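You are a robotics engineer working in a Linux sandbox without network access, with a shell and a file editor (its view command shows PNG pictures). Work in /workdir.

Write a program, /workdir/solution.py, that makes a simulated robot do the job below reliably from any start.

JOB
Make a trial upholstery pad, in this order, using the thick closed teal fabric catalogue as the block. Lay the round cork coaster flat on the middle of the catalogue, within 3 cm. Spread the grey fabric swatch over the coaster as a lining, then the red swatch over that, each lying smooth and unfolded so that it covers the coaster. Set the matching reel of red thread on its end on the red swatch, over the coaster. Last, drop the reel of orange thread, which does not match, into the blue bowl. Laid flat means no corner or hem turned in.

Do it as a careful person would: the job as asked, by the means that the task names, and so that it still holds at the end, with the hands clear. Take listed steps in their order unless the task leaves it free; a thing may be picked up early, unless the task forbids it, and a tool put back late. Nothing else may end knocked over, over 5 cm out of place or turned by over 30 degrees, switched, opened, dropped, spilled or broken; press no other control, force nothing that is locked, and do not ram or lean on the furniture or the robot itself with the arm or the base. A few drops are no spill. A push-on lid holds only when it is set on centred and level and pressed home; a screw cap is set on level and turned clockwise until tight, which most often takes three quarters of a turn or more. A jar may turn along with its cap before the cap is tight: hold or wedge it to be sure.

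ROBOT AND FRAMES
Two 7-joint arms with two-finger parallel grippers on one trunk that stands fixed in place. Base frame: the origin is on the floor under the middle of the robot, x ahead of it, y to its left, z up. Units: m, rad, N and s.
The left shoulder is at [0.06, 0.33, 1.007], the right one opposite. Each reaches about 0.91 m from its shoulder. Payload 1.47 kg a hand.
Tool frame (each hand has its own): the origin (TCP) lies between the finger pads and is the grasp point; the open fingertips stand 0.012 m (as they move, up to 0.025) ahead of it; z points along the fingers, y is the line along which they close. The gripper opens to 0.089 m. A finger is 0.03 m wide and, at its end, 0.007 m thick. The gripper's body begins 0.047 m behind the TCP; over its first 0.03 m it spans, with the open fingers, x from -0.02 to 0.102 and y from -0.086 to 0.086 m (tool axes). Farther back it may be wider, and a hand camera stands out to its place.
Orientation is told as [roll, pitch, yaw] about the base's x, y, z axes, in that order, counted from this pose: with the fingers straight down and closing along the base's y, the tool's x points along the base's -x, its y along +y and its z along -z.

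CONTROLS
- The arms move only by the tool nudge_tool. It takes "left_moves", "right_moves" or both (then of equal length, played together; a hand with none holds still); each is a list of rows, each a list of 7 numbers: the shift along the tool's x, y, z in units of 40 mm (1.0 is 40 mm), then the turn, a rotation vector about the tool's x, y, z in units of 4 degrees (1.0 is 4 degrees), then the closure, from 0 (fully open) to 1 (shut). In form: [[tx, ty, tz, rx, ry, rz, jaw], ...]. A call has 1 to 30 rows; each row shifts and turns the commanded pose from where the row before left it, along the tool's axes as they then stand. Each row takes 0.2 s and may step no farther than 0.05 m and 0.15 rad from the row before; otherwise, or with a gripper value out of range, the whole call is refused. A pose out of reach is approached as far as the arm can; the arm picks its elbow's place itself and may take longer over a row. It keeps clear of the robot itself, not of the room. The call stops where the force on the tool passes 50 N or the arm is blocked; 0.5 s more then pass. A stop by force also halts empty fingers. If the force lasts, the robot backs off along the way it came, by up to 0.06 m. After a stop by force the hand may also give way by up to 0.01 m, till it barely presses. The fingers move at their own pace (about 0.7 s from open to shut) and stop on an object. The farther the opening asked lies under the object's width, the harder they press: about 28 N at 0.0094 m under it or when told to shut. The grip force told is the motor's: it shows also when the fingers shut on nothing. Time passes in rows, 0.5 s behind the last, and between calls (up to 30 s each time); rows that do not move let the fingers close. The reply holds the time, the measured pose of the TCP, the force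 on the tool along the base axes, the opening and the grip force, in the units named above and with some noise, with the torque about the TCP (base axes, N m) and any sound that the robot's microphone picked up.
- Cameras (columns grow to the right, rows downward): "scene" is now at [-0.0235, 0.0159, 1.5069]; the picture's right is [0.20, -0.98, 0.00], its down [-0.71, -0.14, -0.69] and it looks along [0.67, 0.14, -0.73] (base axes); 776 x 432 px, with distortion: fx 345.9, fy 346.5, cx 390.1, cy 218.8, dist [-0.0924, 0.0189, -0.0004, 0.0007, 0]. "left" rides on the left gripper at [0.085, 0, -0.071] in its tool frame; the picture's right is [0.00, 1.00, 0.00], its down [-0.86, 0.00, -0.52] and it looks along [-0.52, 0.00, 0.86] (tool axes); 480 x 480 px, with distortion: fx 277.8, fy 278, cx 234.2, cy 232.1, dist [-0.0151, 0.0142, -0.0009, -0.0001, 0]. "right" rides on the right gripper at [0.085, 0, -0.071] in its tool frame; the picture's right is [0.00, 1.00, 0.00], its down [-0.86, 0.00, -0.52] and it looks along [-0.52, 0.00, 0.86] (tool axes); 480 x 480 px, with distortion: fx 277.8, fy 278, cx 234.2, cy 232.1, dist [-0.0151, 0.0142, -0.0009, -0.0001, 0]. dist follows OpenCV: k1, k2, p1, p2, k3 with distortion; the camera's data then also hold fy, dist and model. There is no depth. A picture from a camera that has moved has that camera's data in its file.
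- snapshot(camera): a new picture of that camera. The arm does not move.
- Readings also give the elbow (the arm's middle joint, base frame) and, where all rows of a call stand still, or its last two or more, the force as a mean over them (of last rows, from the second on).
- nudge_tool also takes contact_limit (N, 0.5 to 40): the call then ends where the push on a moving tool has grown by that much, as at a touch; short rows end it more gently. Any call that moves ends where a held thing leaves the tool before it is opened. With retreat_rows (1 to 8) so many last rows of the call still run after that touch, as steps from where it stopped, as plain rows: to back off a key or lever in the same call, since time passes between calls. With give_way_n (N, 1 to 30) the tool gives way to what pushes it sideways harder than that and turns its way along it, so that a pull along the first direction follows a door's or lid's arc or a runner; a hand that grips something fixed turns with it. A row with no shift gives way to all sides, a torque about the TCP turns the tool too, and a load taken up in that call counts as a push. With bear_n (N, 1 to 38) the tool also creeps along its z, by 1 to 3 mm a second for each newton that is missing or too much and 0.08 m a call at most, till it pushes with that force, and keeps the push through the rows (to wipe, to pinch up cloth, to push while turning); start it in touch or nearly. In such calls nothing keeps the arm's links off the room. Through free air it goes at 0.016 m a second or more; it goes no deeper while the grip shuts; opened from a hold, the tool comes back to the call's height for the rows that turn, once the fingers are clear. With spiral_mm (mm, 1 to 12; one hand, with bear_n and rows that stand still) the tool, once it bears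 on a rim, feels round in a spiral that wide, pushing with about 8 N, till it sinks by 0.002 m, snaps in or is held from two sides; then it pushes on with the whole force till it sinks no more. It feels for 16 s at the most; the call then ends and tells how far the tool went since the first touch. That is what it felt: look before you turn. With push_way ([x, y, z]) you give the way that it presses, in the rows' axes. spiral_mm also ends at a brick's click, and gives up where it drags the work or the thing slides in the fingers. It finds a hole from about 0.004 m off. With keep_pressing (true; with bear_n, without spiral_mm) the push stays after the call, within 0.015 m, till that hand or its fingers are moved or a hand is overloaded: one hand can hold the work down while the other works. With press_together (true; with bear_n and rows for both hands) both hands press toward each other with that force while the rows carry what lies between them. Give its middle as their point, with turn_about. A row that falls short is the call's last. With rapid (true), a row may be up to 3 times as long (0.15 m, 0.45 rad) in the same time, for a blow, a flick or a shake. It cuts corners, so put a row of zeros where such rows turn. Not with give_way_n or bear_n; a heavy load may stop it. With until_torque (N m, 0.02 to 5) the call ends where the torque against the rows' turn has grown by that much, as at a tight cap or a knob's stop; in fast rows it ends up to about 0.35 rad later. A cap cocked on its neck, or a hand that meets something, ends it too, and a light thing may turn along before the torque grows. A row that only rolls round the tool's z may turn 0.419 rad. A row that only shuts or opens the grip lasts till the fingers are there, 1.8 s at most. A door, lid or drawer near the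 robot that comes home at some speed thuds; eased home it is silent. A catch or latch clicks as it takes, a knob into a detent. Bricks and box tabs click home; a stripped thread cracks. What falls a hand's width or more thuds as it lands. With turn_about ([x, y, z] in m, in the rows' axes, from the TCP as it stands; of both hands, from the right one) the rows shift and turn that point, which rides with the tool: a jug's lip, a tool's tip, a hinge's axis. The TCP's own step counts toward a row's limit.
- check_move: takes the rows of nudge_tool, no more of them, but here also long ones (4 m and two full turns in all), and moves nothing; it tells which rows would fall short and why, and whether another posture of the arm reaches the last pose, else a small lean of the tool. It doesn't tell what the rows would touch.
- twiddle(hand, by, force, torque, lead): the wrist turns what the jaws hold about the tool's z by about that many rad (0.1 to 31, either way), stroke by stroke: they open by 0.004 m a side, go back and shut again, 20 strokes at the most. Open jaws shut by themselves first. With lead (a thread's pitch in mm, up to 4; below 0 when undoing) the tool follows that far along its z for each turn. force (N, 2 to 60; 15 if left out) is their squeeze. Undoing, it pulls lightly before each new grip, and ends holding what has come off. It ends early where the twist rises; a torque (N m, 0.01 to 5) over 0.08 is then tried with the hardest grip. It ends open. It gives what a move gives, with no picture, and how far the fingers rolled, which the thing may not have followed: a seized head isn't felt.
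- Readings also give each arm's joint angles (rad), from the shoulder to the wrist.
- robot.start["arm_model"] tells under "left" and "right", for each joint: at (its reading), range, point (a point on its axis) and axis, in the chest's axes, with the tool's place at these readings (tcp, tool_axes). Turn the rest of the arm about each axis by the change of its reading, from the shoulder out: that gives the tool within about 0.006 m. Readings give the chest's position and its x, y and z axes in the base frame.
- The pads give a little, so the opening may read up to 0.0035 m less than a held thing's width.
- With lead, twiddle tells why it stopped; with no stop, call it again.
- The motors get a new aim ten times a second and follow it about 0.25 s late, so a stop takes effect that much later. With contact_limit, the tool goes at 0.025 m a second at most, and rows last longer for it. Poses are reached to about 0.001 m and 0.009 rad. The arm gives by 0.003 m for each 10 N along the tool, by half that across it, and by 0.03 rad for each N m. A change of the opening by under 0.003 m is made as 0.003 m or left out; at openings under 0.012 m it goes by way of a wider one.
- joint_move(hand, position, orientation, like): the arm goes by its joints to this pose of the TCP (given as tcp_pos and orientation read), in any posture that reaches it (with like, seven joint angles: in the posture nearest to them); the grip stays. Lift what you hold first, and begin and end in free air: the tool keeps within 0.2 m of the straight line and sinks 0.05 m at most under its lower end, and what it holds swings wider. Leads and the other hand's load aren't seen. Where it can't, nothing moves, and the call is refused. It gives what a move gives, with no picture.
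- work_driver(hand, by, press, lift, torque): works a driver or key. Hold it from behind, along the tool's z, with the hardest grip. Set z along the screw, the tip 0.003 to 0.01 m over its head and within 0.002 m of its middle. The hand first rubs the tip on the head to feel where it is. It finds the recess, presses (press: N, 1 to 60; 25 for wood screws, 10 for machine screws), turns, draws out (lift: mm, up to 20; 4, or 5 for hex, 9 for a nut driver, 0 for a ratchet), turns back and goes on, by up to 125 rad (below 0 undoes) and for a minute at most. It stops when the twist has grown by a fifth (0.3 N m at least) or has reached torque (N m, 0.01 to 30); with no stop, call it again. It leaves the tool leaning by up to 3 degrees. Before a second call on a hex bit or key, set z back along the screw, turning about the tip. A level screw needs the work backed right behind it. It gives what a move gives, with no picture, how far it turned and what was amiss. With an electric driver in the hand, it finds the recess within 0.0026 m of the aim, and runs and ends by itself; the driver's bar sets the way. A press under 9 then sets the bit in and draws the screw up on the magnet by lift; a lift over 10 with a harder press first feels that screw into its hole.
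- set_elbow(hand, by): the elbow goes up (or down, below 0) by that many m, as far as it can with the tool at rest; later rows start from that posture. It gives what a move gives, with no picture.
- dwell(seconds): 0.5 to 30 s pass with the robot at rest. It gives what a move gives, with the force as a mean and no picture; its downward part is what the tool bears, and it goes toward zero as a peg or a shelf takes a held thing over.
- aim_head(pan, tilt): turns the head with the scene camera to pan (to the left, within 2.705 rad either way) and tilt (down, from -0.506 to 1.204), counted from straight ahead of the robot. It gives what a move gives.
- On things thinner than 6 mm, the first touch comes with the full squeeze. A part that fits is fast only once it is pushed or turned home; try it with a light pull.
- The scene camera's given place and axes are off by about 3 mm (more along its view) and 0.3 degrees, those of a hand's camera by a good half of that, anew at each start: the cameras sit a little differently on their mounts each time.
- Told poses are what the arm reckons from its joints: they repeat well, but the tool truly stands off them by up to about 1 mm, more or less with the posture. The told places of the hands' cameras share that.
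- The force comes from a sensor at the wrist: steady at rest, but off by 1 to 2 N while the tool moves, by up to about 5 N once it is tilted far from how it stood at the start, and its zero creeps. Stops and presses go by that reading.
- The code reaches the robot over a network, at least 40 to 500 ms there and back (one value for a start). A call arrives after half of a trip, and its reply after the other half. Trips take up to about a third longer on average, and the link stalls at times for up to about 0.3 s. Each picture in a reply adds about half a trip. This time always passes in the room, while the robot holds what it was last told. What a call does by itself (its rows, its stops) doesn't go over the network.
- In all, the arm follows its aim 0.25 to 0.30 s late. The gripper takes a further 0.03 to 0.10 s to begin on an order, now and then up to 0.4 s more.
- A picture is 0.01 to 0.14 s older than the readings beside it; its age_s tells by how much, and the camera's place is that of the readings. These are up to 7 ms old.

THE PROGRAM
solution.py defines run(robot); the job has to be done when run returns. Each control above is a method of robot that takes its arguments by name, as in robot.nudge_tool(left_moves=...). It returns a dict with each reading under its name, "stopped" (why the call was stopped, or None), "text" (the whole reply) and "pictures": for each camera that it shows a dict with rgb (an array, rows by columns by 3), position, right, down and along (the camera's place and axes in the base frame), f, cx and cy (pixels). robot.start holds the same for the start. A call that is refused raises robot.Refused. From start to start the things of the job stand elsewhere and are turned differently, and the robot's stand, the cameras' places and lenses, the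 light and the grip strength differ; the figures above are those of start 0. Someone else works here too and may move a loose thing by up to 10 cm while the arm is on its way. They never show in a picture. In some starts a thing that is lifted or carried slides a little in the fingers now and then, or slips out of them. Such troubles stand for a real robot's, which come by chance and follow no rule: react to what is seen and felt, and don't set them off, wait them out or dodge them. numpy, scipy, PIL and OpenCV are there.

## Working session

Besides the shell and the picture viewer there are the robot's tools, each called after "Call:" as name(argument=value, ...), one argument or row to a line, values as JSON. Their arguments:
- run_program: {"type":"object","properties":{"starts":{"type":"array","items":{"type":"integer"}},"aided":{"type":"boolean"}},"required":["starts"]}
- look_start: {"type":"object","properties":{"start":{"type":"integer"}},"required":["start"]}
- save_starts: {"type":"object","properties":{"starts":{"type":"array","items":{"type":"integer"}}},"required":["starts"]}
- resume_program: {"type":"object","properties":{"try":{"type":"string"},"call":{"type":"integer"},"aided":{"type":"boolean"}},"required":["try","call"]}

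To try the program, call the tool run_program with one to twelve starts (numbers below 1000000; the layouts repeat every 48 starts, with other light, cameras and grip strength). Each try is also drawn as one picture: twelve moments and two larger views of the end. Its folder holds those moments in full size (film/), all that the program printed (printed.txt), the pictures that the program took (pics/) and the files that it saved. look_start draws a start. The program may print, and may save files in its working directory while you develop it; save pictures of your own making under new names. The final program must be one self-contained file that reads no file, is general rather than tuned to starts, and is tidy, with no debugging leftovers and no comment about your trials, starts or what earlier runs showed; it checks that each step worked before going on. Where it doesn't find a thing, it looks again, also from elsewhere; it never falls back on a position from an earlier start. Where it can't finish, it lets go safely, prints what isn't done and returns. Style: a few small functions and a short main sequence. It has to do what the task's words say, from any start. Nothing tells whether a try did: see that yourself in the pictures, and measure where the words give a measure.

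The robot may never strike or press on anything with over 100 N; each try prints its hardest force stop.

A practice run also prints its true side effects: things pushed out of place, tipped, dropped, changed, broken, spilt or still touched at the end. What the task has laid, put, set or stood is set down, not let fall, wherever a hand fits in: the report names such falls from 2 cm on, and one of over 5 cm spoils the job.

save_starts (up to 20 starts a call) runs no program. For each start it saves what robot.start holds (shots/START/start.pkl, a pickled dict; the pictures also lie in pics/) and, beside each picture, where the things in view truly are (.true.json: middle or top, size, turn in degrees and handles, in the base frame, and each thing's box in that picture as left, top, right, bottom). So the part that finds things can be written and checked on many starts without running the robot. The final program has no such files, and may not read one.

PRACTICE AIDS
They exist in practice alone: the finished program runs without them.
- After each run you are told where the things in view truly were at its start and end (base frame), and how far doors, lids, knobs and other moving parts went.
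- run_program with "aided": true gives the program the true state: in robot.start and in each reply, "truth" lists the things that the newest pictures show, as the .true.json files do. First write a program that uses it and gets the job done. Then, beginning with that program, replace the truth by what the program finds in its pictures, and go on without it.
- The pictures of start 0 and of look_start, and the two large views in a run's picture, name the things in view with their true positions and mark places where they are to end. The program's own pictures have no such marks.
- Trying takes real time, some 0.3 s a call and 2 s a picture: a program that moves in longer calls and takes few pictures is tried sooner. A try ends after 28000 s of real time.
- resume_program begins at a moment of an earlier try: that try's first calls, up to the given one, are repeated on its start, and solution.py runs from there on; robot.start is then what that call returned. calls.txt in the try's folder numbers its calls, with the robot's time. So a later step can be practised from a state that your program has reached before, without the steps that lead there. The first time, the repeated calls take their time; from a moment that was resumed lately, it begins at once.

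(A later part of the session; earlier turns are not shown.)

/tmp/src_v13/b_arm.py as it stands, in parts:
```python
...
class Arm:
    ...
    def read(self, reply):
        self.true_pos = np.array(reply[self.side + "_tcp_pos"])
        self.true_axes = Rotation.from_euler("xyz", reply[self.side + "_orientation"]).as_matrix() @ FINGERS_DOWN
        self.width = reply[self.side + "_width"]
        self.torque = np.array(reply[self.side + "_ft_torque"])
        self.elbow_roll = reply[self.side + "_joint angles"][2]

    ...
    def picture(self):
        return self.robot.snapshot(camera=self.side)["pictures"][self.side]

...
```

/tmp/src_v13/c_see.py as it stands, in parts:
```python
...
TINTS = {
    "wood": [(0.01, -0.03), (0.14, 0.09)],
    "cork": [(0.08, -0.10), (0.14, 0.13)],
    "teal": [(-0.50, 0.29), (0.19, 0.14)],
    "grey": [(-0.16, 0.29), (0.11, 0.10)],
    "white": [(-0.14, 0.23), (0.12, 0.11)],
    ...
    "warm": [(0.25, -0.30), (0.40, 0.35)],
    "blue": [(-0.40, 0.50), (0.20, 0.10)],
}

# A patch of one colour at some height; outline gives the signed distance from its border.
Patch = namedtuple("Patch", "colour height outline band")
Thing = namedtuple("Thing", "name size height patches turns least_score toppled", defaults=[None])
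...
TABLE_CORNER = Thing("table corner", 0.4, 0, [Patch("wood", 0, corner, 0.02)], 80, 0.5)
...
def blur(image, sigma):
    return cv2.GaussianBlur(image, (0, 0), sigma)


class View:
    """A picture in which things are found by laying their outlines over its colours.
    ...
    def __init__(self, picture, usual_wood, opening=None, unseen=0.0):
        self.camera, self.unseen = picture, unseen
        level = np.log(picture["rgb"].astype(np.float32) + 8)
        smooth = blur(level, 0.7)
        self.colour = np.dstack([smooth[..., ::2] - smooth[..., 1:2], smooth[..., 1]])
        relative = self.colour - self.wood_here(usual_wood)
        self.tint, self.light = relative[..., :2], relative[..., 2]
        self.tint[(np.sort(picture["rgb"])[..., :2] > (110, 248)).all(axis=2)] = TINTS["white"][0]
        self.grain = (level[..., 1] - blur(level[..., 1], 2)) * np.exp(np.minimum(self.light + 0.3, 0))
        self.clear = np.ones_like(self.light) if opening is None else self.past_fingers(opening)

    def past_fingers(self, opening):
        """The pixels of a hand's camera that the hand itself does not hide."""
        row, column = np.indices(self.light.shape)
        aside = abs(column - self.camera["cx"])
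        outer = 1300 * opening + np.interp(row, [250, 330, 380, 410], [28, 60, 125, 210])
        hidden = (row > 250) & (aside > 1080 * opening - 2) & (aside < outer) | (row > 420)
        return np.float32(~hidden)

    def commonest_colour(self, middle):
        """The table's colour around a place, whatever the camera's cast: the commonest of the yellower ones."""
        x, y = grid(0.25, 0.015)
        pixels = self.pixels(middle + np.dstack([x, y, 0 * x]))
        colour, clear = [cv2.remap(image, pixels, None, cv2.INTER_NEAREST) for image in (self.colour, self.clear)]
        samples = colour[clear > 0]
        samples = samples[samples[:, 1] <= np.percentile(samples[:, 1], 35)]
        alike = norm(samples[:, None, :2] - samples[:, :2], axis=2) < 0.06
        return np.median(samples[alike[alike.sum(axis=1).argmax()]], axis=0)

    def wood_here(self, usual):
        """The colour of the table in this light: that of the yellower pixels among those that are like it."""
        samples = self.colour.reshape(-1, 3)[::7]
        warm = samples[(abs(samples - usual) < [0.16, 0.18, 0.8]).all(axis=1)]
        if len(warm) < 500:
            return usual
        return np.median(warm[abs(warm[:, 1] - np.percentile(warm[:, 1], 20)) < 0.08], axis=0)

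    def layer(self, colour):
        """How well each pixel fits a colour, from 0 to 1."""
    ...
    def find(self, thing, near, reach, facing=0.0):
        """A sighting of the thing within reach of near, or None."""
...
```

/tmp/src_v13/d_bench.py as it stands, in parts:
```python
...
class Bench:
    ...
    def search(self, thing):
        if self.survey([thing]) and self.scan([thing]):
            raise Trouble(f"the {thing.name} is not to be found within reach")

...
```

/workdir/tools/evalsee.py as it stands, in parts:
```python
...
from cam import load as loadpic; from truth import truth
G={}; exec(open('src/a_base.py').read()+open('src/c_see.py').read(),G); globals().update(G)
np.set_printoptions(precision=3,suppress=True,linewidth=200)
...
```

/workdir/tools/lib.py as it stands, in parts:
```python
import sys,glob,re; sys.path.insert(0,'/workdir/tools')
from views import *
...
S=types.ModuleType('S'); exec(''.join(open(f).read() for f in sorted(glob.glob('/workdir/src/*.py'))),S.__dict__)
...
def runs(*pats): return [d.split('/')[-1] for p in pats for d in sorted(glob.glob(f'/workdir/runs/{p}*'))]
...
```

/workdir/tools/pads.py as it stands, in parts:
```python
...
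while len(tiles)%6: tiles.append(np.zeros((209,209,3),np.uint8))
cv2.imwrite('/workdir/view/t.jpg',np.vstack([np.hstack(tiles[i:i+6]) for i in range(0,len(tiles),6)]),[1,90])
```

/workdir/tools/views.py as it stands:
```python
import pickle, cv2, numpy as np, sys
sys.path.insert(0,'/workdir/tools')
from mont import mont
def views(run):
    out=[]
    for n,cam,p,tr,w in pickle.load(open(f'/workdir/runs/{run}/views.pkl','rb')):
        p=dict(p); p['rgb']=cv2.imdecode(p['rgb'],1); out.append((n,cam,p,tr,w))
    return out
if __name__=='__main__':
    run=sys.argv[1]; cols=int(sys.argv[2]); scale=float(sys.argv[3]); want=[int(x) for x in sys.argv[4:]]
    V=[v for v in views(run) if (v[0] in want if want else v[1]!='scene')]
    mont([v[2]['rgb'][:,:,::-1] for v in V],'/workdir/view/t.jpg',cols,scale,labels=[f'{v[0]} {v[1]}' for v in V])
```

```bash
cd /workdir && sed -n 760,1207p solution.py
```

```text
    half = thing.patches[0]._replace(outline=lambda x, y: np.where(x > 0.015, SQUARE(x, y), np.inf))
    return view.find(thing._replace(patches=[half], least_score=0.5), near, 0.05, way)


def lies_open(view, thing, swatch):
    """Whether a swatch has its full width and reaches into all four corners of its square."""
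    x, y = grid(0.1, 0.001)
    colour, _ = view.plan(view.layer(thing.patches[0].colour), swatch.at + 0.002 * UP, 0.1, 0.001)
    along = np.array([x * np.cos(way) + y * np.sin(way) for way in swatch.turn + QUARTERS])
    cloth = along[:, blur(colour * (along.max(axis=0) < SWATCH / 2), 2) > 0.45]
    return all((cloth[k] + cloth[k - 1] > SWATCH - 0.02).any() and np.ptp(cloth[k]) > SWATCH - 0.009 for k in range(4))


def ease_of_taking(bench, pinch):
    on_book = [CATALOGUE] if pinch.middle[2] > TABLE else []
    creased = sum(gap(pinch_spot(pinch), crease) < 0.03 for crease in bench.creases)
    poses = [pinch_pose(pinch), pinch_pose(pinch, 0.0, 0.15)]
    return bench.merit(pinch.arm, poses, PINCH_OPENING, on_book) - 0.12 * creased


def choose_pinches(bench, arms, thing, hems, goal):
    """How to take a swatch by one of its hems, and how to lay it square with the catalogue."""
    def taking(pinch):
        on_an_edge = abs(bench.outside(CATALOGUE, pinch_spot(pinch))) < 0.025
        on_both = thing is GREY and bench.over(RED, pinch_spot(pinch), 0.02)
        return ease_of_taking(bench, pinch) - on_an_edge - on_both

    def laying(pinch):
        poses = [pinch_pose(pinch, *DRAPE[i]) for i in (1, -1)]
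        free_hem = pinch.middle + np.array([0.12 * heading(pinch.way + rad(k)) for k in (150, 165, 180, 195, 210)])
        brushing = max(0.02 - bench.clearance(free_hem, [CATALOGUE]), 0)
        near_the_edge = max(0.12 - bench.inland(pinch_spot(pinch, DRAPE[0][0])), 0)
        return bench.merit(pinch.arm, poses, PINCH_OPENING, [CATALOGUE]) - brushing - 0.4 * near_the_edge

    plans = []
    for arm, side, hem in product(arms, (1, -1), hems):
        take = Pinch(arm, side, hem.at, hem.turn)
        lay = max((Pinch(arm, side, goal, way) for way in bench.seen[CATALOGUE.name].turn + QUARTERS), key=laying)
        plans.append((taking(take) + laying(lay) + 0.3 * hem.score, take, lay))
    return max(plans, key=lambda plan: plan[0])[1:]


def reach_for_hem(pinch):
    arm, clear = pinch.arm, TABLE + BOOK_H + 0.018 - pinch.middle[2]
    arm.move((*pinch_pose(pinch, above=clear + 0.05), PINCH_OPENING), pinch_pose(pinch, above=clear))
    arm.press_evenly(arm.pos[2] - pinch_pose(pinch)[0][2] + 0.012, PINCH_FORCE)


def peel_off(pinch):
    """Lift the pleat until the swatch hangs free."""
    pinch.arm.move(pinch_pose(pinch, -0.01, 0.15), step=0.02)


def pinch_up(pinch):
    arm = pinch.arm
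    arm.bear_down(PINCH_FORCE, *[(arm.pos, arm.axes, 0.0)] * 4)
    if arm.width < 0.0014:
        raise Setback("too little cloth was pinched")
    peel_off(pinch)


def drape(pinch):
    """Land the free hem first, trail it until it is straight and lay the swatch over the pinch's middle."""
    pinch.arm.move(pinch_pose(pinch, *DRAPE[0]), step=0.02)
    pinch.arm.move(*[pinch_pose(pinch, *point) for point in DRAPE[1:]], step=0.01)


def drape_over_coaster(bench, thing, pinch):
    """Drape, and peel the swatch off again as long as it lies askew. Returns whether it lies well."""
    arm = pinch.arm
    arm.move(pinch_pose(pinch, *DRAPE[0]), step=0.02)
    correction = bench.glance(CATALOGUE, arm)
    goal = bench.ground(pinch.middle + correction) + SPRING_BACK * heading(pinch.way)
    for tolerance in 0.005, 0.006, 0.008, 0.011:
        pinch = pinch._replace(middle=pinch.middle + correction)
        drape(pinch)
        lying = find_hem(arm.view(unseen=0.5), thing._replace(turns=30), goal, pinch.way + np.pi)
        if lying and lying.score > 0.53 and gap(lying.at, goal) < tolerance:
            return True
        peel_off(pinch)
        if not lying:
            break
        correction = goal - lying.at
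    return False


def release_and_pat(arm):
    """Let the pleat go and press it flat."""
    place = arm.pos
    arm.move(*[(place, arm.axes, opening) for opening in (0.013, 0.02, 0.03, 0.04)])
    arm.shift(0.03 * UP, step=0.02)
    arm.grip(0)
    arm.move((place + 0.009 * UP, arm.axes))
    arm.touch_down(0.03, force=4.0)
    arm.move((arm.pos + 0.02 * UP, arm.axes), (arm.pos + 0.1 * UP, arm.axes, OPEN))


def four_hems(swatch):
    return [swatch._replace(turn=swatch.turn + quarter) for quarter in QUARTERS]


def true_hems(view, thing, swatch):
    """The hems of a swatch that is not flat, without the one opposite the clearest, which may be a fold."""
    hems = [find_hem(view, thing, hem.at, hem.turn) or hem._replace(score=0.0) for hem in four_hems(swatch)]
    clearest = np.argmax([hem.score for hem in hems])
    return [hems[clearest - k] for k in (0, 1, 3)]


def layer_below(thing):
    """The step that comes before spreading this swatch, and what it lays."""
    return (lay_coaster, COASTER) if thing is GREY else (spread, GREY)


def cloth_plan(bench, thing):
    """A grid of points around a swatch, and which of them show its cloth."""
    view, middle = bench.latest_view, bench.where(thing)
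    x, y = grid(0.13, CELL)
    points = middle + np.dstack([x, y, 0 * x])
    colour, _ = view.plan(view.layer(thing.patches[0].colour), middle, 0.13, CELL)
    patches = cv2.connectedComponents(np.uint8(blur(colour, 1) > 0.5))[1]
    return points, patches == 1 + np.bincount(patches[bench.outside(thing, points) < 0], minlength=2)[1:].argmax()


def choose_tip_pinch(bench, arm, cloth):
    """A pinch across one of the two tips of a doubled-up swatch, which falls open when it hangs from that."""
    middle, extra = cloth.mean(axis=0), 0.04
    first = cloth[gap(cloth, middle).argmax()]
    pinches = []
    for tip, side in product((first, cloth[gap(cloth, first).argmax()]), (0, 2)):
        way = bearing(tip - middle)
        pinches.append(Pinch(arm, side, bench.ground(tip) - (0.01 + PINCH_OFFSET + extra) * heading(way), way, extra))
    return max(pinches, key=lambda pinch: ease_of_taking(bench, pinch))


def choose_jutting_pinch(bench, arm, thing, points, cloth):
    """A pinch that has both fingertips on the swatch where it juts out over the layer below."""
    middle = bench.where(thing)
    cloth = cloth & (bench.outside(thing, points) < 0)
    inside, outside = [CELL * cv2.distanceTransform(np.uint8(part), cv2.DIST_L2, 3) for part in (cloth, ~cloth)]
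    beyond_book = bench.outside(CATALOGUE, points)
    room = np.min([inside - outside, bench.outside(layer_below(thing)[1], points),
                   np.maximum(-beyond_book, beyond_book - 0.025)], axis=0)
    plans = []
    for azimuth in AZIMUTHS:
        finger = np.round((PINCH_OPENING / 2 + 0.003) / CELL * heading(azimuth + np.pi / 2)[:2]).astype(int)
        fit = np.min([np.roll(room, k * finger, (0, 1)) for k in (-1, 0, 1)], axis=0)
        spot = bench.ground(points.reshape(-1, 3)[fit.argmax()])
        way, extra = bearing(spot - middle), gap(spot, middle) - PINCH_OFFSET
        pinch = Pinch(arm, wrap(way - azimuth) / (np.pi / 2), at_height(middle, spot[2]), way, extra)
        plans.append((5 * min(fit.max(), 0.015) + ease_of_taking(bench, pinch), pinch))
    return max(plans, key=lambda plan: plan[0])[1]


def put_back(bench, thing, pinch):
    """Lay the held swatch in its old place, and see that the layer below has stayed."""
    pinch = pinch._replace(middle=bench.first_seen[thing.name].at)
    drape(pinch)
    release_and_pat(pinch.arm)
    bench.expect(thing, pinch.middle)
    bench.creases.append(pinch_spot(pinch))
    persist(bench, *layer_below(thing))


def plan_pinches(bench, arm, thing, level, goal):
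    """How to take a swatch, and how to lay it over the coaster unless it has to be put back first.

    One that is doubled up is taken by a tip and by a hem in turn."""
    swatch = bench.seen[thing.name]
    points, cloth = cloth_plan(bench, thing)
    if bench.over(layer_below(thing)[1], swatch.at, SWATCH / 2):
        return choose_jutting_pinch(bench, arm, thing, points, cloth), None
    hems = four_hems(swatch) if level else true_hems(bench.latest_view, thing, swatch)
    take, lay = choose_pinches(bench, [arm], thing, hems, goal)
    if level or not 0.1 < cloth.sum() * (CELL / SWATCH) ** 2 < 0.65:
        return take, lay
    bench.by_tip = not bench.by_tip
    return choose_tip_pinch(bench, arm, points[cloth]) if bench.by_tip else take, None


def spread(bench, thing):
    """Lay a swatch flat over the coaster. One that lies badly goes back to its old place first."""
    bench.where(thing)
    arm = choose_pinches(bench, bench.arms, thing, four_hems(bench.seen[thing.name]), bench.where(COASTER))[0].arm
    goal = bench.pad(arm)
    swatch = bench.locate(thing, arm, 0.25 if thing.name in bench.first_seen else None)
    flat = lies_open(bench.latest_view, thing, swatch)
    centred = bench.over(thing, goal, 0.001 - COASTER_R)
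    if flat and centred and bench.latest_view.share("cork", goal, COASTER_R) < 0.02:
        return True
    level = flat and abs(bench.outside(CATALOGUE, swatch.at)) > 0.06
    take, lay = plan_pinches(bench, arm, thing, level, goal)
    reach_for_hem(take)
    if level and lay and bench.glance(thing, arm).any():
        raise Setback(f"the {thing.name} has been moved")
    pinch_up(take)
    if lay and drape_over_coaster(bench, thing, lay):
        release_and_pat(arm)
        bench.expect(thing, goal)
    else:
        put_back(bench, thing, take)
    return False


# ---------------------------------------------------------------- the reels

REEL_OPENING = 0.048
REEL_GRIP = 0.036                   # height of the grasp point over a reel's foot

# A way to take a reel. span lies between the jaws; the reel is to be set down on foot, with top
# pointing up and the hand at one of the twists.
Grip = namedtuple("Grip", "point axes span opening foot top twists", defaults=[UP, AZIMUTHS])


def into_back_row(bench, points):
    """How far points reach into the swatches' row, where tall things stand."""
    return ((points - bench.first_seen[RED.name].at) @ heading(bench.ahead)).max() + 0.1


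def ease(bench, arm, reel, pos, axes, opening=REEL_OPENING):
    """The merit of a pose at a reel, with the hand best kept out of the back row."""
    beyond = into_back_row(bench, pos + outline_of_hand(opening) @ axes.T)
    return bench.merit(arm, [(pos, axes), (pos + 0.08 * UP, axes)], opening, [reel]) - 0.4 * max(beyond, 0)


def best_axes(bench, arm, reel, foot, lean, twists=AZIMUTHS):
    """The easiest way to have the hand at a standing reel, unlike those that kept snagging, and its merit."""
    options = [aim(arm.outward(foot) + twist, lean) for twist in twists]
    merits = [ease(bench, arm, reel, foot + REEL_GRIP * UP, axes)
              - 0.02 * sum(axes[:, 1] @ jaws > 0.98 for jaws in bench.snags[1:]) for axes in options]
    return options[np.argmax(merits)], max(merits)


def choose_reel_grip(bench, reel, goal):
    """The arm and the hand's axes that suit both taking a standing reel and bringing it to the goal."""
    plans = []
    for arm, (rank, lean) in product(bench.arms, enumerate(rad([40, 30, 15]))):
        take, easy = best_axes(bench, arm, reel, bench.where(reel), lean)
        easy += best_axes(bench, arm, reel, goal, lean)[1]
        plans.append((easy - 0.01 * rank - 0.03 * gap(bench.where(reel), arm.shoulder), arm, take))
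    return max(plans, key=lambda plan: plan[0])[1:]


def grasp(bench, arm, grip):
    """Come down over a reel and shut on it. Returns the grip as made."""
    arm.move((grip.point + 0.04 * UP, grip.axes, grip.opening))
    if arm.move((grip.point, grip.axes), step=0.005, contact_limit=3):
        arm.shift(0.003 * UP)
    if arm.pos[2] > grip.point[2] + 0.015:
        bench.snags.append(grip.axes[:, 1])
        raise Setback("the fingers came down on something")
    arm.grip(grip.span + 0.004)
    arm.grip(0)
    if not arm.holds(grip.span):
        raise Setback("the reel was missed")
    bench.misses, bench.snags = [], []
    return grip._replace(point=arm.pos)


def take_standing_reel(bench, arm, foot, axes):
    """Once the fingertips have come down on something, they reach less far past the reel."""
    short = 0.011 * bool(bench.snags) * heading(attitude(axes)[0])
    return grasp(bench, arm, Grip(foot + REEL_GRIP * UP - short, axes, 2 * REEL_R, REEL_OPENING, foot))


def upper_end(bench, arm, reel, lying):
    """Look at the near or the far end of a toppled reel. Returns the direction of the end that has the hole."""
    azimuth = arm.outward(lying.at) + wrap(lying.turn - arm.outward(lying.at), np.pi)
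    looks = []
    for end, lean in (-heading(azimuth), rad(35)), (heading(azimuth), rad(20)):
        axes = aim(azimuth, lean)
        looks.append((end, lying.at + 0.14 * end + 0.22 * UP - axes @ CAMERA, axes))
    end, *pose = max(looks, key=lambda look: ease(bench, arm, reel, *look[1:]))
    arm.move(*arm.sweep((arm.pos + 0.03 * UP, arm.axes), pose))
    view = arm.view()
    hole, _ = view.plan(view.layer("spot"), lying.at + REEL_R * UP + REEL_H / 2 * end, 0.004, 0.001)
    return end if hole.max() > 0.5 else -end


def lying_grips(lying, top):
    """Ways to take a toppled reel that is to be stood up with top upward, if that is given.

    From far aslant, a quarter turn of the hand does that. From above, by its ends or by one flange,
    the hand needs less room, but the reel stays lying; it is then laid across the arm's way."""
    def pose(way, lean, ahead):
        return lying.at + 0.027 * UP + ahead * heading(way), aim(way, rad(lean))

    from_above = [(0, 0.009), (0, -0.009), (25, 0.003), (25, -0.014), (50, -0.004)]
    for quarter, (lean, ahead) in product(range(4), from_above):
        span, twists = (REEL_H, [0.0]) if quarter % 2 else (2 * REEL_R, rad([-80, 80]))
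        yield Grip(*pose(lying.turn + QUARTERS[quarter], lean, ahead), span, span + 0.014, lying.at, UP,
                   AZIMUTHS if top is None else twists)
    if top is not None:
        for aslant in pose(bearing(-top), 55, -0.012), pose(bearing(top), -30, 0.01):
            yield Grip(*aslant, 2 * REEL_R, 2 * REEL_R + 0.014, lying.at + REEL_R * UP - REEL_H / 2 * top, top)


def take_toppled_reel(bench, arm, reel, lying):
    """Use the grip that has the most room, best one that stands the reel up, but a different one after a miss."""
    def kind(grip):
        return grip.span, grip.top[2], *np.sign(grip.axes[:, 2].round(1))

    def merit(grip):
        detour = grip.top[2] * (0.12 if bench.over(COASTER, lying.at, -0.03) else 0.035)
        missed = 0.04 * bench.misses.count(kind(grip))
        return ease(bench, arm, reel, grip.point, grip.axes, grip.opening) - detour - missed

    grip = max(lying_grips(lying, upper_end(bench, arm, reel, lying) if reel is RED_REEL else None), key=merit)
    bench.misses.append(kind(grip))
    arm.move(*arm.sweep((arm.pos + 0.02 * UP, arm.axes), (grip.point + 0.11 * UP, grip.axes)))
    return grasp(bench, arm, grip)


def take_upturned_reel(bench, arm, reel, foot):
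    """Take a reel that stands on its plain end; the red one so that a quarter turn lays it on its side."""
    axes, _ = best_axes(bench, arm, reel, foot, rad(55))
    back = -heading(attitude(axes)[0])
    grip = Grip(foot + REEL_GRIP * UP + 0.012 * back, axes, 2 * REEL_R, REEL_OPENING + 0.01, foot)
    if reel is RED_REEL:
        grip = grip._replace(foot=foot + REEL_H / 2 * UP - REEL_R * back, top=back)
    bench.bring(arm, foot)
    arm.move(*arm.sweep((arm.pos, arm.axes), (grip.point + 0.14 * UP, axes)))
    return grasp(bench, arm, grip)


def take_reel(bench, arm, reel, end, axes):
    """Grip a reel, aiming by the end with the hole. Returns the grip, or None if it is not where it was."""
    foot = bench.footing(bench.where(reel))
    bench.bring(arm, foot)
    hover = foot + (REEL_GRIP + 0.06) * UP - 0.04 * axes[:, 2]
    arm.move((at_height(hover, 0.95) - 0.03 * axes[:, 2], axes, REEL_OPENING), (hover, axes))
    view = arm.view()
    del bench.seen[reel.name]
    lying = bench.note(view, reel.toppled, foot, 0.1)
    standing = view.find(end, foot, 0.035) or lying and view.find(end, lying.at, 0.02)
    if lying and not (standing and standing.score > lying.score):
        return take_toppled_reel(bench, arm, reel, lying)
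    if standing:
        bench.seen[reel.name] = standing
    if standing and gap(standing.at, foot) < 0.045:
        return take_standing_reel(bench, arm, standing.at, axes)
    if gap(bench.where(reel), foot) < 0.012:
        return take_upturned_reel(bench, arm, reel, bench.where(reel))
    return None


def lowest_way(bench, arm, reel, foot, end, heights):
    """Poses to over end, each at the lowest of the heights that keeps the hand and the reel clear of things."""
    def lowest(pos, axes):
        rim = axes @ foot + REEL_H / 2 * np.array([heading(angle) for angle in QUARTERS])
        outline = np.vstack([outline_of_hand(arm.width) @ axes.T, rim])
        return next((z for z in heights if bench.clearance(at_height(pos, z) + outline, [reel]) > 0.015), heights[-1])

    way = [(arm.pos, arm.axes)]
    for _, (pos, axes, _) in arm.rows(arm.sweep(way[0], end), 0.014):
        height = max(lowest(*way[-1]), lowest(pos, axes))
        if height != way[-1][0][2]:
            way.append((at_height(way[-1][0], height), way[-1][1]))
        way.append((at_height(pos, height), axes))
    return way[1:]


def carry_reel(bench, arm, reel, goal, grip):
    """Bring the reel's foot to just above the goal, close over the table where there is room."""
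    foot, top = grip.axes.T @ (grip.foot - grip.point), grip.axes.T @ grip.top
    for twists in grip.twists, AZIMUTHS:
        axes, _ = best_axes(bench, arm, reel, goal, np.arctan2(top[0], -top[2]), twists)
        end = goal - axes @ foot
        if arm.slack(end, axes) > 0:
            break
    high = max(end[2], arm.pos[2])
    heights = np.array([arm.pos[2], min(arm.pos[2] + 0.036, high), *(high + np.arange(0, 0.13, 0.02))]) + 0.018
    if not grip.top[2] or into_back_row(bench, grip.foot) > 0.02:
        heights = heights[2:]
    arm.move(*lowest_way(bench, arm, reel, foot, (end, axes), heights), (end + 0.018 * UP, axes), step=0.015)


def stand_reel(bench, reel):
    """Stand the red reel on the pad."""
    arm, axes = choose_reel_grip(bench, reel, bench.footing(bench.where(COASTER)))
    goal = bench.footing(bench.pad(arm))
    standing = bench.latest_view.find(RED_END, goal, 0.02)
    if standing and gap(standing.at, goal) < 0.015:
        bench.seen[reel.name] = standing
        return True
    grip = take_reel(bench, arm, reel, RED_END, axes)
    if grip:
        carry_reel(bench, arm, reel, goal, grip)
        moved = bench.glance(CATALOGUE, arm)
        arm.shift(moved, step=0.015)
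        arm.touch_down(0.035)
        bench.expect(reel, goal + moved)
        arm.let_go()
    return False


def in_bowl(view, bowl):
    """Whether something of the warm colours of the orange reel shows through the bowl's mouth."""
    return view.share("warm", bowl + BOWL_H * UP, BOWL_R - 0.012) > 0.022


def drop_reel(bench, reel):
    """Lower the orange reel into the bowl's mouth and let it go."""
    arm, axes = choose_reel_grip(bench, reel, bench.where(BOWL) + BOWL_H * UP)
    bowl = bench.locate(BOWL, arm).at
    if in_bowl(bench.latest_view, bowl):
        return True
    grip = take_reel(bench, arm, reel, ORANGE_END, axes)
    if grip:
        carry_reel(bench, arm, reel, bowl + BOWL_H * UP, grip)
        arm.shift(bench.glance(BOWL, arm), step=0.015)
        arm.touch_down(arm.pos[2] - (TABLE + BOWL_H - 0.055 + arm.width + 0.035 * arm.axes[2, 0]))
        bench.expect(reel, arm.pos)
        arm.let_go()
    return False


# ---------------------------------------------------------------- the job

# Each step looks first and returns True if it sees its work done; else it does one round of work.
STEPS = [("lay the coaster on the catalogue", lay_coaster, COASTER),
         ("spread the grey swatch", spread, GREY),
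         ("spread the red swatch", spread, RED),
         ("stand the red reel on the pad", stand_reel, RED_REEL),
         ("drop the orange reel into the bowl", drop_reel, ORANGE_REEL)]


def persist(bench, step, thing):
    for _ in range(16):
        try:
            if step(bench, thing):
                return
        except (Setback, bench.robot.Refused):
            bench.free_hands(thing)
    raise Trouble(f"the {thing.name} does not come to its place")


def run(robot):
    bench, to_do = Bench(robot), list(STEPS)
    try:
        bench.scan(bench.survey([CATALOGUE, COASTER, GREY, RED, RED_REEL, ORANGE_REEL, BOWL]))
        while to_do:
            persist(bench, *to_do[0][1:])
            del to_do[0]
    except (Trouble, Setback, robot.Refused) as trouble:
        print(f"Stopped: {trouble}. Not done: {'; '.join(name for name, *_ in to_do)}.")
    for arm in bench.arms:
        with suppress(Setback, robot.Refused):
            bench.park(arm)
```

```bash
cd /workdir && cat > /tmp/sat.py <<'EOF'
import glob,cv2,numpy as np,re,os
seen={}
for d in sorted(glob.glob('/workdir/runs/*_start*'))+sorted(glob.glob('/workdir/shots/*')):
    m=re.search(r'(\d+)$',d)
    if not m: continue
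    n=int(m.group(1))
    if n in seen: continue
    row=[]
    for c in ('left','right','scene'):
        f=f'{d}/pics/000_{c}.png'
        im=cv2.imread(f)
        if im is None: row=None;break
        h=im.shape[0]
        im=im[:int(h*0.6)] if c!='scene' else im
        row+=[(im[...,2]>=250).mean(),(im[...,1]>=250).mean()]
    if row: seen[n]=(row,d)
print(len(seen))
for k,c in enumerate(('left','right','scene')):
    print(c)
    for n,(r,d) in sorted(seen.items(),key=lambda kv:-kv[1][0][2*k+1]-kv[1][0][2*k])[:10]:
        print('  ',n,'R %.2f G %.2f'%(r[2*k],r[2*k+1]),os.path.basename(d))
EOF
python3 /tmp/sat.py; ls src tools; cat build.sh; nproc
```

```text
424
left
   352 R 0.61 G 0.53 100_start352
   7021 R 0.55 G 0.10 097_start7021
   2073 R 0.43 G 0.16 2073
   121 R 0.46 G 0.12 043_start121
   323 R 0.36 G 0.20 096_start323
   6008 R 0.46 G 0.04 087_start6008
   42 R 0.45 G 0.05 029_start42
   10 R 0.41 G 0.05 014_start10
   0 R 0.38 G 0.06 005_start0
   220 R 0.36 G 0.04 055_start220
right
   45 R 0.39 G 0.19 029_start45
   121 R 0.44 G 0.04 043_start121
   112 R 0.40 G 0.06 043_start112
   263 R 0.26 G 0.15 076_start263
   2048 R 0.36 G 0.02 2048
   5 R 0.33 G 0.06 014_start5
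   274 R 0.35 G 0.02 077_start274
   7019 R 0.23 G 0.10 097_start7019
   241 R 0.27 G 0.06 075_start241
   168 R 0.28 G 0.01 064_start168
scene
   2060 R 0.44 G 0.31 2060
   117 R 0.32 G 0.20 043_start117
   103 R 0.16 G 0.12 041_start103
   5 R 0.19 G 0.08 014_start5
   2009 R 0.13 G 0.12 2009
   356 R 0.18 G 0.07 100_start356
   144 R 0.14 G 0.10 050_start144
   119 R 0.12 G 0.11 043_start119
   282 R 0.10 G 0.11 083_start282
   335 R 0.11 G 0.10 098_start335
src:
a_base.py
b_arm.py
c_see.py
d_bench.py
e_coaster.py
f_cloth.py
g_reels.py
h_main.py

tools:
bias.py
cam.py
cl.py
cloth.py
data.py
drapes.py
drapeset.py
ed.py
endt.py
evalsee.py
hang.py
hang2.py
hang3.py
hem.py
hemnew.py
hemturn.py
inj.sh
lib.py
liftstat.py
mont.py
openck.py
pads.py
pick.py
pinches.py
plan2.py
plancheck.py
slips.py
stats.py
stats2.py
stats3.py
story.sh
strip.py
tint.py
top.py
truth.py
two.sh
verdict.sh
views.py
vs.py
#!/bin/bash
# build.sh dev [extra.py] | final
cd /workdir
if [ "$1" = dev ]; then cat src/*.py $2 dev/harness.py > solution.py; else cat src/*.py > solution.py; fi
python3 -c "import ast;ast.parse(open('solution.py').read())"
2
```

```bash
cd /workdir && cat tools/lib.py | head -60; cat > /tmp/e352.py <<'EOF'
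import sys,json,glob,os; sys.path.insert(0,'/workdir/tools')
from lib import *
import cv2
def load(f):
    p=json.load(open(f[:-4]+'.json')); p={k:(np.array(v) if isinstance(v,list) else v) for k,v in p.items()}; p['rgb']=cv2.imread(f)[...,::-1].copy(); return p
d='/workdir/runs/100_start352/pics/'
p=load(d+'011_left.png')
mid=np.array([0.7,0,0.75])
wood=S.View(p,np.zeros(3),0.0888).commonest_colour(mid); print('wood',wood,np.exp(wood[2])-8)
T=[]
for n in ('011','014','027','040','045','047'):
    p=load(d+n+'_left.png'); v=S.View(p,wood,0.0888)
    print(n,v.wood_here(wood), v.find(S.TABLE_CORNER._replace(least_score=0),np.array([0.48,0.41,0.75]),0.3,0.0))
    T.append(np.vstack([cv2.resize(p['rgb'][...,::-1],(210,210))]+[cv2.resize(np.uint8(255*v.layer(c))[...,None].repeat(3,2),(210,210)) for c in ('wood','grey','cork')]))
cv2.imwrite('/workdir/view/t.jpg',np.hstack(T))
p=load(d+'011_left.png')
for name,(x,y) in dict(table=(250,200),table2=(100,240),grey=(205,75),red=(305,50),floor=(60,440)).items(): print(name,p['rgb'][y-3:y+4,x-3:x+4].reshape(-1,3).mean(0).round())
p=load(d+'027_left.png')
for name,(x,y) in dict(t1=(150,100),t2=(200,190),t3=(350,150),t4=(180,20),floor=(100,150),floor2=(200,240)).items(): print(name,p['rgb'][y-3:y+4,x-3:x+4].reshape(-1,3).mean(0).round())
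EOF
python3 /tmp/e352.py
```

```text
import sys,glob,re; sys.path.insert(0,'/workdir/tools')
from views import *
import types
S=types.ModuleType('S'); exec(''.join(open(f).read() for f in sorted(glob.glob('/workdir/src/*.py'))),S.__dict__)
np.set_printoptions(precision=3,suppress=True,linewidth=200)
def log(run): return open(f'/workdir/runs/{run}/log.txt').read().split('\n')
def runs(*pats): return [d.split('/')[-1] for p in pats for d in sorted(glob.glob(f'/workdir/runs/{p}*'))]
def width_at(L,n):
    w=0.0888
    for l in L:
        m=re.match(r'\[\s*(\d+) .* w ([\d.]+) F',l)
        if m and int(m[1])<n: w=float(m[2])
    return w
def phase_at(L,n):
    ph=''
    for l in L:
        m=re.match(r'\[\s*(\d+) .*>> (\w+)',l)
        if m and int(m[1])<n: ph=m[2]
    return ph
def truth(V,n,name):
    for v in sorted(V,key=lambda v:abs(v[0]-n)):
        ts=[t for t in v[3] if t['name']==name and 'centre' in t]
        if ts: return ts

_views=views
def views(run):
    L=log(run); return [(n,cam,p,tr,None if cam=='scene' else width_at(L,n)) for n,cam,p,tr,w in _views(run)]
import json,os,cv2
def pic(run,n):
    f=glob.glob(f'/workdir/runs/{run}/pics/{n:03d}_*.json')[0]
    p={k:(np.array(v) if isinstance(v,list) else v) for k,v in json.load(open(f)).items()}; p['rgb']=cv2.imread(f[:-5]+'.png')[...,::-1]
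    return p
def pics(run): return sorted({int(os.path.basename(f)[:3]) for f in glob.glob(f'/workdir/runs/{run}/pics/*.png')})
wood [ 0.    -0.218  5.568] 254.02365
011 [ 0.001 -0.223  5.568] Sighting(at=array([0.556, 0.111, 0.75 ]), turn=np.float64(0.2617993877991494), score=np.float64(0.274856827952183))
014 [ 0.018 -0.265  5.55 ] Sighting(at=array([0.48, 0.1 , 0.75]), turn=np.float64(-0.6108652381980153), score=np.float64(0.14614642285724955))
027 [ 0.001 -0.222  5.568] Sighting(at=array([0.441, 0.354, 0.75 ]), turn=np.float64(-0.05235987755982989), score=np.float64(0.44614364514580274))
040 [ 0.001 -0.117  5.566] Sighting(at=array([0.202, 0.439, 0.75 ]), turn=np.float64(-0.017453292519943295), score=np.float64(0.6715543681988336))
045 [ 0.001 -0.156  5.567] Sighting(at=array([0.422, 0.517, 0.75 ]), turn=np.float64(0.0), score=np.float64(0.4233535993151456))
047 [ 0.    -0.148  5.568] Sighting(at=array([0.207, 0.361, 0.75 ]), turn=np.float64(-0.017453292519943295), score=np.float64(0.5300054056113481))
table [254. 254. 199.]
table2 [254. 253. 253.]
grey [254. 254. 254.]
red [254. 135.  94.]
floor [52. 52. 52.]
t1 [255. 255. 236.]
t2 [254. 254. 201.]
t3 [255. 255. 214.]
t4 [254. 254. 217.]
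floor [253. 254. 253.]
floor2 [254. 240. 220.]
```

View /workdir/view/t.jpg

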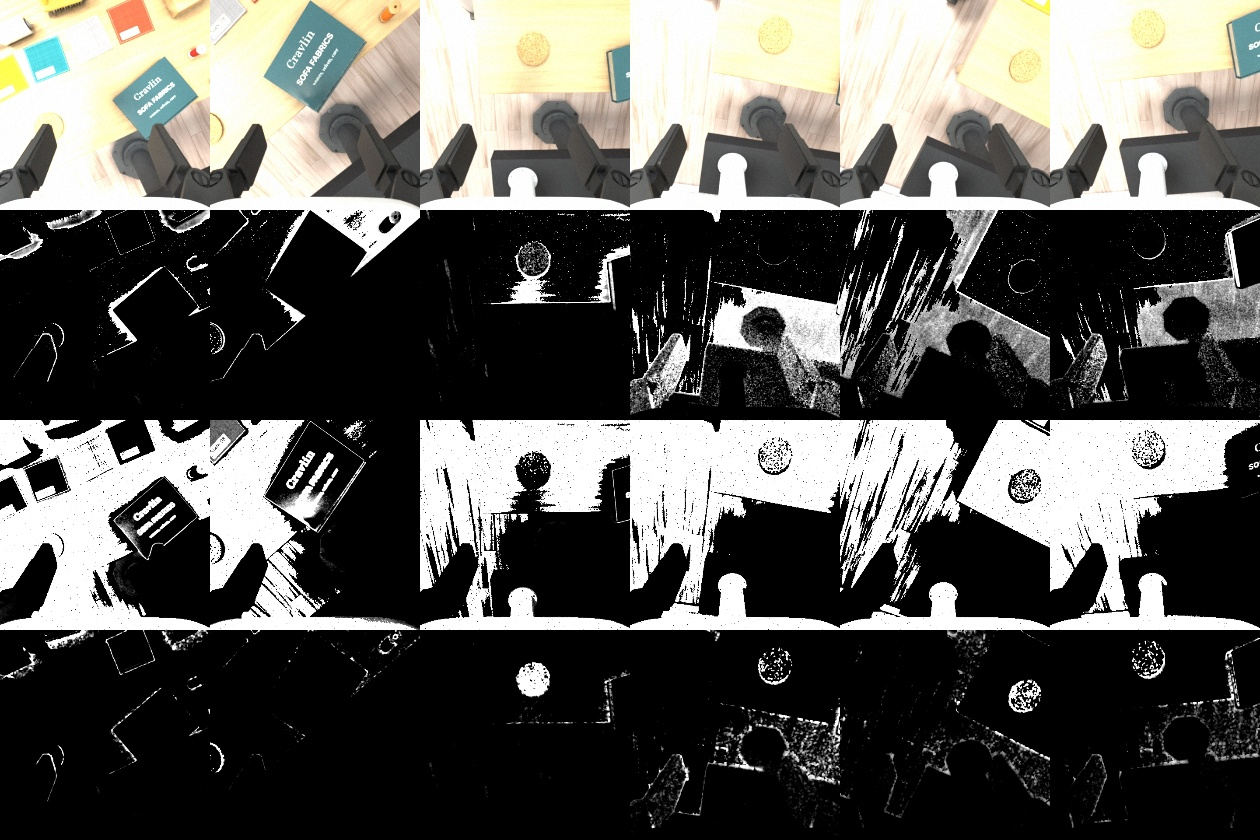

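```bash
cd /workdir && cat > /tmp/woods.py <<'EOF'
import sys,json,glob,os; sys.path.insert(0,'/workdir/tools')
from lib import *
W=[]
for r in runs('06','07','08','09','10'):
    fs=sorted(glob.glob(f'/workdir/runs/{r}/pics/*.png'))
    for cam in ('left','right','scene'):
        f=[x for x in fs if x.endswith(cam+'.png') and not os.path.basename(x).startswith('000')]
        if not f: continue
        p={k:(np.array(v) if isinstance(v,list) else v) for k,v in json.load(open(f[0][:-4]+'.json')).items()}; p['rgb']=cv2.imread(f[0])[...,::-1]
        sc=json.load(open(f'/workdir/runs/{r}/pics/000_scene.json')); a=np.arctan2(sc['along'][1],sc['along'][0])
        try: w=S.View(p,np.zeros(3),None if cam=='scene' else 0.0888).commonest_colour(np.array([0.7*np.cos(a),0.7*np.sin(a),0.75]))
        except Exception as e: continue
        W.append((r,cam,*w))
A=np.array([w[2:] for w in W]); print(len(A),np.percentile(A,[1,10,50,90,99],axis=0))
for w in sorted(W,key=lambda w:-w[4])[:14]: print(w[0],w[1],np.round(w[2:4],2),round(np.exp(w[4])-8))
EOF
python3 /tmp/woods.py; grep -n "def \|class " dev/harness.py | head -30; cat tools/inj.sh
```

```text
9:def _log(*a):
13:class _Spy:
14:    def __init__(s, robot): s._r = robot; s.start = robot.start; s.Refused = robot.Refused
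15:    def __getattr__(s, name):
16:        def call(**kw):
35:def _spy_find(self, thing, near, reach, facing=0.0):
45:def _trace(name):
47:    def wrapped(*a, **k):
62:def reach_for_hem(p):
65:def cloth_plan(b, t):
67:def _verdict_full(robot):
83:def run(robot):
#!/bin/bash
# inj.sh SEED COUNT things
cd /workdir
python3 - "$@" <<'P' > /tmp/inj.py
import sys
A={'c':('coaster',['scoop_coaster']),'g':('grey swatch',['pinch_up','drape_over_coaster','drape']),'r':('red swatch',['pinch_up','drape_over_coaster','drape']),'R':('red reel',['carry_reel']),'O':('orange reel',['carry_reel'])}
print(f"\n_SEED, _COUNT, _SLIPS = {sys.argv[1]}, {sys.argv[2]}, {dict(A[k] for k in sys.argv[3])}")
print(open('/workdir/dev/inject.py').read())
P
./build.sh dev /tmp/inj.pyTraceback (most recent call last):
  File "/tmp/woods.py", line 10, in <module>
    sc=json.load(open(f'/workdir/runs/{r}/pics/000_scene.json')); a=np.arctan2(sc['along'][1],sc['along'][0])
                 ~~~~^^^^^^^^^^^^^^^^^^^^^^^^^^^^^^^^^^^^^^^^^^
FileNotFoundError: [Errno 2] No such file or directory: '/workdir/runs/060_start227/pics/000_scene.json'
```

```bash
cd /workdir && sed -i "s|^for r in runs('06','07','08','09','10'):|for r in [r for r in runs('06','07','08','09','10') if os.path.exists(f'/workdir/runs/{r}/pics/000_scene.json')]:|" /tmp/woods.py && python3 /tmp/woods.py; sed -n 1,35p dev/harness.py; sed -n 60,100p dev/harness.py
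```

```text
612 [[ 0.108 -0.392  4.759]
 [ 0.148 -0.346  4.879]
 [ 0.192 -0.299  5.055]
 [ 0.239 -0.241  5.225]
 [ 0.29  -0.204  5.362]]
100_start352 left [ 0.   -0.21] 254
076_start261 right [ 0.12 -0.24] 223
074_start236 left [ 0.16 -0.26] 215
076_start263 right [ 0.13 -0.25] 209
098_start328 left [ 0.19 -0.3 ] 208
072_start107 left [ 0.16 -0.28] 208
071_start172 left [ 0.16 -0.27] 205
072_start172 left [ 0.16 -0.27] 205
074_start236 right [ 0.18 -0.26] 203
077_start273 left [-0.32 -0.04] 200
075_start247 left [ 0.12 -0.25] 199
074_start237 left [ 0.22 -0.3 ] 197
076_start252 right [ 0.25 -0.32] 196
073_start153 left [ 0.17 -0.24] 196


# ======== development harness (not part of the final program)
import json as _json, pickle as _pickle, time as _time, traceback as _tb
np.set_printoptions(precision=3, suppress=True, linewidth=200)
_run = run
_LOG = open('log.txt', 'w')
_state = {'truth': [], 't': 0, 'n': 0, 'views': []}
def _log(*a):
    print(f"[{_state['n']:3d} {_state['t']:6.1f}]", *a, file=_LOG); _LOG.flush()
_NAMES = {'catalogue': 'fabric catalogue', 'coaster': 'coaster', 'grey swatch': 'fabric swatch', 'red swatch': 'fabric swatch', 'bowl': 'slop bowl',
          'red reel': 'thread spool', 'orange reel': 'thread spool', "reel's hole": 'thread spool'}
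class _Spy:
    def __init__(s, robot): s._r = robot; s.start = robot.start; s.Refused = robot.Refused
    def __getattr__(s, name):
        def call(**kw):
            _state['n'] += 1
            try: r = getattr(s._r, name)(**kw)
            except s.Refused as e:
                _log('REFUSED', name, str(e)[:300]); raise
            _state['t'] = r.get('t', _state['t'])
            if name == 'snapshot':
                _state['truth'] = r.get('truth', [])
                p = dict(r['pictures'][kw['camera']]); p['rgb'] = cv2.imencode('.png', p['rgb'])[1]
                _state['views'].append((_state['n'], kw['camera'], p, _state['truth'], r.get(kw['camera'] + '_width')))
            extra = [l for l in r['text'].split('\n') if not l.startswith(('t:', 'left_', 'right_', 'chest', 'head pan', 'taken', 'left joints', 'right joints')) and 'changed by as much' not in l]
            side = kw.get('hand') or ('left' if 'left_moves' in kw else 'right' if 'right_moves' in kw else None)
            if side:
                opt = {k: v for k, v in kw.items() if k in ('contact_limit', 'bear_n')}
                if opt or _state.get('phase') == 'reach_for_hem': opt['T'] = np.array(r[side + '_ft_torque'])
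                _log(' ', name[:5], side[0], np.array(r[side + '_tcp_pos']), 'w', r[side + '_width'], 'F', np.round(r[side + '_contact_force'], 1), 'q', np.round(r[side + '_joint angles'], 1), 'el', round(r[side + '_elbow'][2], 2), opt or '', ('!! ' + ' | '.join(extra)[:260]) if extra else '')
            return r
        return call
_find = View.find
def _spy_find(self, thing, near, reach, facing=0.0):
    if _n in globals(): _trace(_n)
_reach = reach_for_hem
def reach_for_hem(p):
    _spy_reach = _log('TAKE', pinch_spot(p), 'way', round(np.degrees(p.way)), 'side', round(p.side, 1), 'extra', round(p.extra, 3)); return _reach(p)
_cloth_plan = cloth_plan
def cloth_plan(b, t):
    r = _cloth_plan(b, t); _log('TAKE area', round(r[1].sum() * CELL ** 2 / SWATCH ** 2, 2)); return r
def _verdict_full(robot):
    robot.aim_head(pan=robot.start['head pan, tilt'][0], tilt=0.85); robot.snapshot(camera='scene')
    T = _state['truth']; P = lambda t: np.array(t.get('centre', t.get('top')))
    last = lambda name: [t for v in _state['views'] for t in v[3] if t['name'] == name][-1]
    book, co, bowl = P(last('fabric catalogue')), P(last('coaster')), P(last('slop bowl'))
    out = f'coaster {gap(book, co) * 1000:.0f}'; ok = gap(book, co) < 0.025
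    sw = sorted((t for t in T if t['name'] == 'fabric swatch' and gap(P(t), co) < 0.07), key=lambda t: P(t)[2]); ok &= len(sw) == 2
    for t in sw:
        c = np.array(t['own_corners'])[:, :2]; e = np.roll(c, -1, 0) - c; d = co[:2] - c
        m = (abs(e[:, 0] * d[:, 1] - e[:, 1] * d[:, 0]) / norm(e, axis=1)).min() - 0.05
        out += f" | margin {m * 1000:.0f} open {t['lies_open']} top {t['top_z']}"; ok &= m > 0 and t['lies_open'] > 0.97
    sp = [t for t in T if t['name'] == 'thread spool'] + [t for v in _state['views'][-2:-1] for t in v[3] if t['name'] == 'thread spool']
    r = min(sp, key=lambda t: gap(P(t), co)); o = min(sp, key=lambda t: gap(P(t), bowl))
    out += f" | reel {gap(P(r), co) * 1000:.0f} tilt {r['tilt']} | bowl {gap(P(o), bowl) * 1000:.0f}"; ok &= gap(P(r), co) < 0.025 and r['tilt'] < 5 and gap(P(o), bowl) < 0.05
    text = open('log.txt').read()
    _log('VERDICT', 'GOOD' if ok else 'BAD', out, '| setbacks', text.count('RAISED'), 'slips', text.count('): the held thing left the tool; the commanded pose is now the measured one\')'), 'drapes', text.count('>> drape '), 'pinches', text.count('>> pinch_up'))
def run(robot):
    try: globals().get('_experiment', _run)(_Spy(robot))
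    except Exception:
        _log(_tb.format_exc()); print(_tb.format_exc()[-600:])
    try: globals().get("_verdict", _verdict_full)(_Spy(robot))
    except Exception: _log(_tb.format_exc())
    _pickle.dump(_state['views'], open('views.pkl', 'wb'))
```

```bash
cd /workdir && python3 - <<'EOF'
p='src/c_see.py'; s=open(p).read()
s=s.replace('''    "blue": [(-0.40, 0.50), (0.20, 0.10)],
}
''','''    "blue": [(-0.40, 0.50), (0.20, 0.10)],
}
GLARING = np.log(236)               # a table that is brighter than this is over-exposed
PLAIN_WOOD = (0.19, -0.30)          # its colour ratios where the camera cannot tell them
''')
s=s.replace('''        level = np.log(picture["rgb"].astype(np.float32) + 8)
        smooth = blur(level, 0.7)
        self.colour = np.dstack([smooth[..., ::2] - smooth[..., 1:2], smooth[..., 1]])
        relative = self.colour - self.wood_here(usual_wood)
        self.tint, self.light = relative[..., :2], relative[..., 2]
        self.tint[(np.sort(picture["rgb"])[..., :2] > (110, 248)).all(axis=2)] = TINTS["white"][0]
''','''        rgb = picture["rgb"]
        level = np.log(rgb.astype(np.float32) + 8)
        smooth = blur(level, 0.7)
        self.colour = np.dstack([smooth[..., ::2] - smooth[..., 1:2], smooth[..., 1]])
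        white = (np.sort(rgb)[..., :2] > (110, 248)).all(axis=2)
        if usual_wood[2] > GLARING:
            white &= rgb[..., 2] > 246
            self.restore_highlights(rgb > 248, usual_wood)
        relative = self.colour - self.wood_here(usual_wood)
        self.tint, self.light = relative[..., :2], relative[..., 2]
        self.tint[white] = TINTS["white"][0]
''')
s=s.replace('''    def past_fingers(self, opening):''','''    def restore_highlights(self, clipped, wood):
        """Where red or green is clipped, take the colour nearest to the table's that it may stand for."""
        for channel, bound in enumerate((np.maximum, np.minimum)):
            ratio = self.colour[..., channel]
            bound(ratio, wood[channel], out=ratio, where=clipped[..., channel])

    def past_fingers(self, opening):''')
s=s.replace('''        return np.median(samples[alike[alike.sum(axis=1).argmax()]], axis=0)
''','''        wood = np.median(samples[alike[alike.sum(axis=1).argmax()]], axis=0)
        return np.array([*PLAIN_WOOD, wood[2]]) if wood[2] > GLARING else wood
''')
open(p,'w').write(s)
EOF
diff /tmp/src_v13/c_see.py src/c_see.py; python3 /tmp/e352.py | head -8
```

```text
18a19,20
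> GLARING = np.log(236)               # a table that is brighter than this is over-exposed
> PLAIN_WOOD = (0.19, -0.30)          # its colour ratios where the camera cannot tell them
69c71,72
<         level = np.log(picture["rgb"].astype(np.float32) + 8)
---
>         rgb = picture["rgb"]
>         level = np.log(rgb.astype(np.float32) + 8)
71a75,78
>         white = (np.sort(rgb)[..., :2] > (110, 248)).all(axis=2)
>         if usual_wood[2] > GLARING:
>             white &= rgb[..., 2] > 246
>             self.restore_highlights(rgb > 248, usual_wood)
74c81
<         self.tint[(np.sort(picture["rgb"])[..., :2] > (110, 248)).all(axis=2)] = TINTS["white"][0]
---
>         self.tint[white] = TINTS["white"][0]
77a85,90
>     def restore_highlights(self, clipped, wood):
>         """Where red or green is clipped, take the colour nearest to the table's that it may stand for."""
>         for channel, bound in enumerate((np.maximum, np.minimum)):
>             ratio = self.colour[..., channel]
>             bound(ratio, wood[channel], out=ratio, where=clipped[..., channel])
> 
94c107,108
<         return np.median(samples[alike[alike.sum(axis=1).argmax()]], axis=0)
---
>         wood = np.median(samples[alike[alike.sum(axis=1).argmax()]], axis=0)
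>         return np.array([*PLAIN_WOOD, wood[2]]) if wood[2] > GLARING else wood
wood [ 0.19  -0.3    5.568] 254.02363648171894
011 [ 0.19  -0.3    5.569] Sighting(at=array([0.504, 0.191, 0.75 ]), turn=np.float64(-0.4537856055185257), score=np.float64(0.47323070247245624))
014 [ 0.19  -0.3    5.568] Sighting(at=array([0.441, 0.119, 0.75 ]), turn=np.float64(0.034906585039886584), score=np.float64(0.33504852215074266))
027 [ 0.19  -0.3    5.568] Sighting(at=array([0.44 , 0.251, 0.75 ]), turn=np.float64(0.0), score=np.float64(0.5089962476460776))
040 [ 0.19  -0.3    5.569] Sighting(at=array([0.439, 0.467, 0.75 ]), turn=np.float64(0.017453292519943295), score=np.float64(0.7236202729262686))
045 [ 0.19  -0.3    5.568] Sighting(at=array([0.441, 0.472, 0.75 ]), turn=np.float64(0.0), score=np.float64(0.8485067930540708))
047 [ 0.19  -0.3    5.569] Sighting(at=array([0.434, 0.375, 0.75 ]), turn=np.float64(0.05235987755982988), score=np.float64(0.5370718342941458))
table [254. 254. 199.]
```

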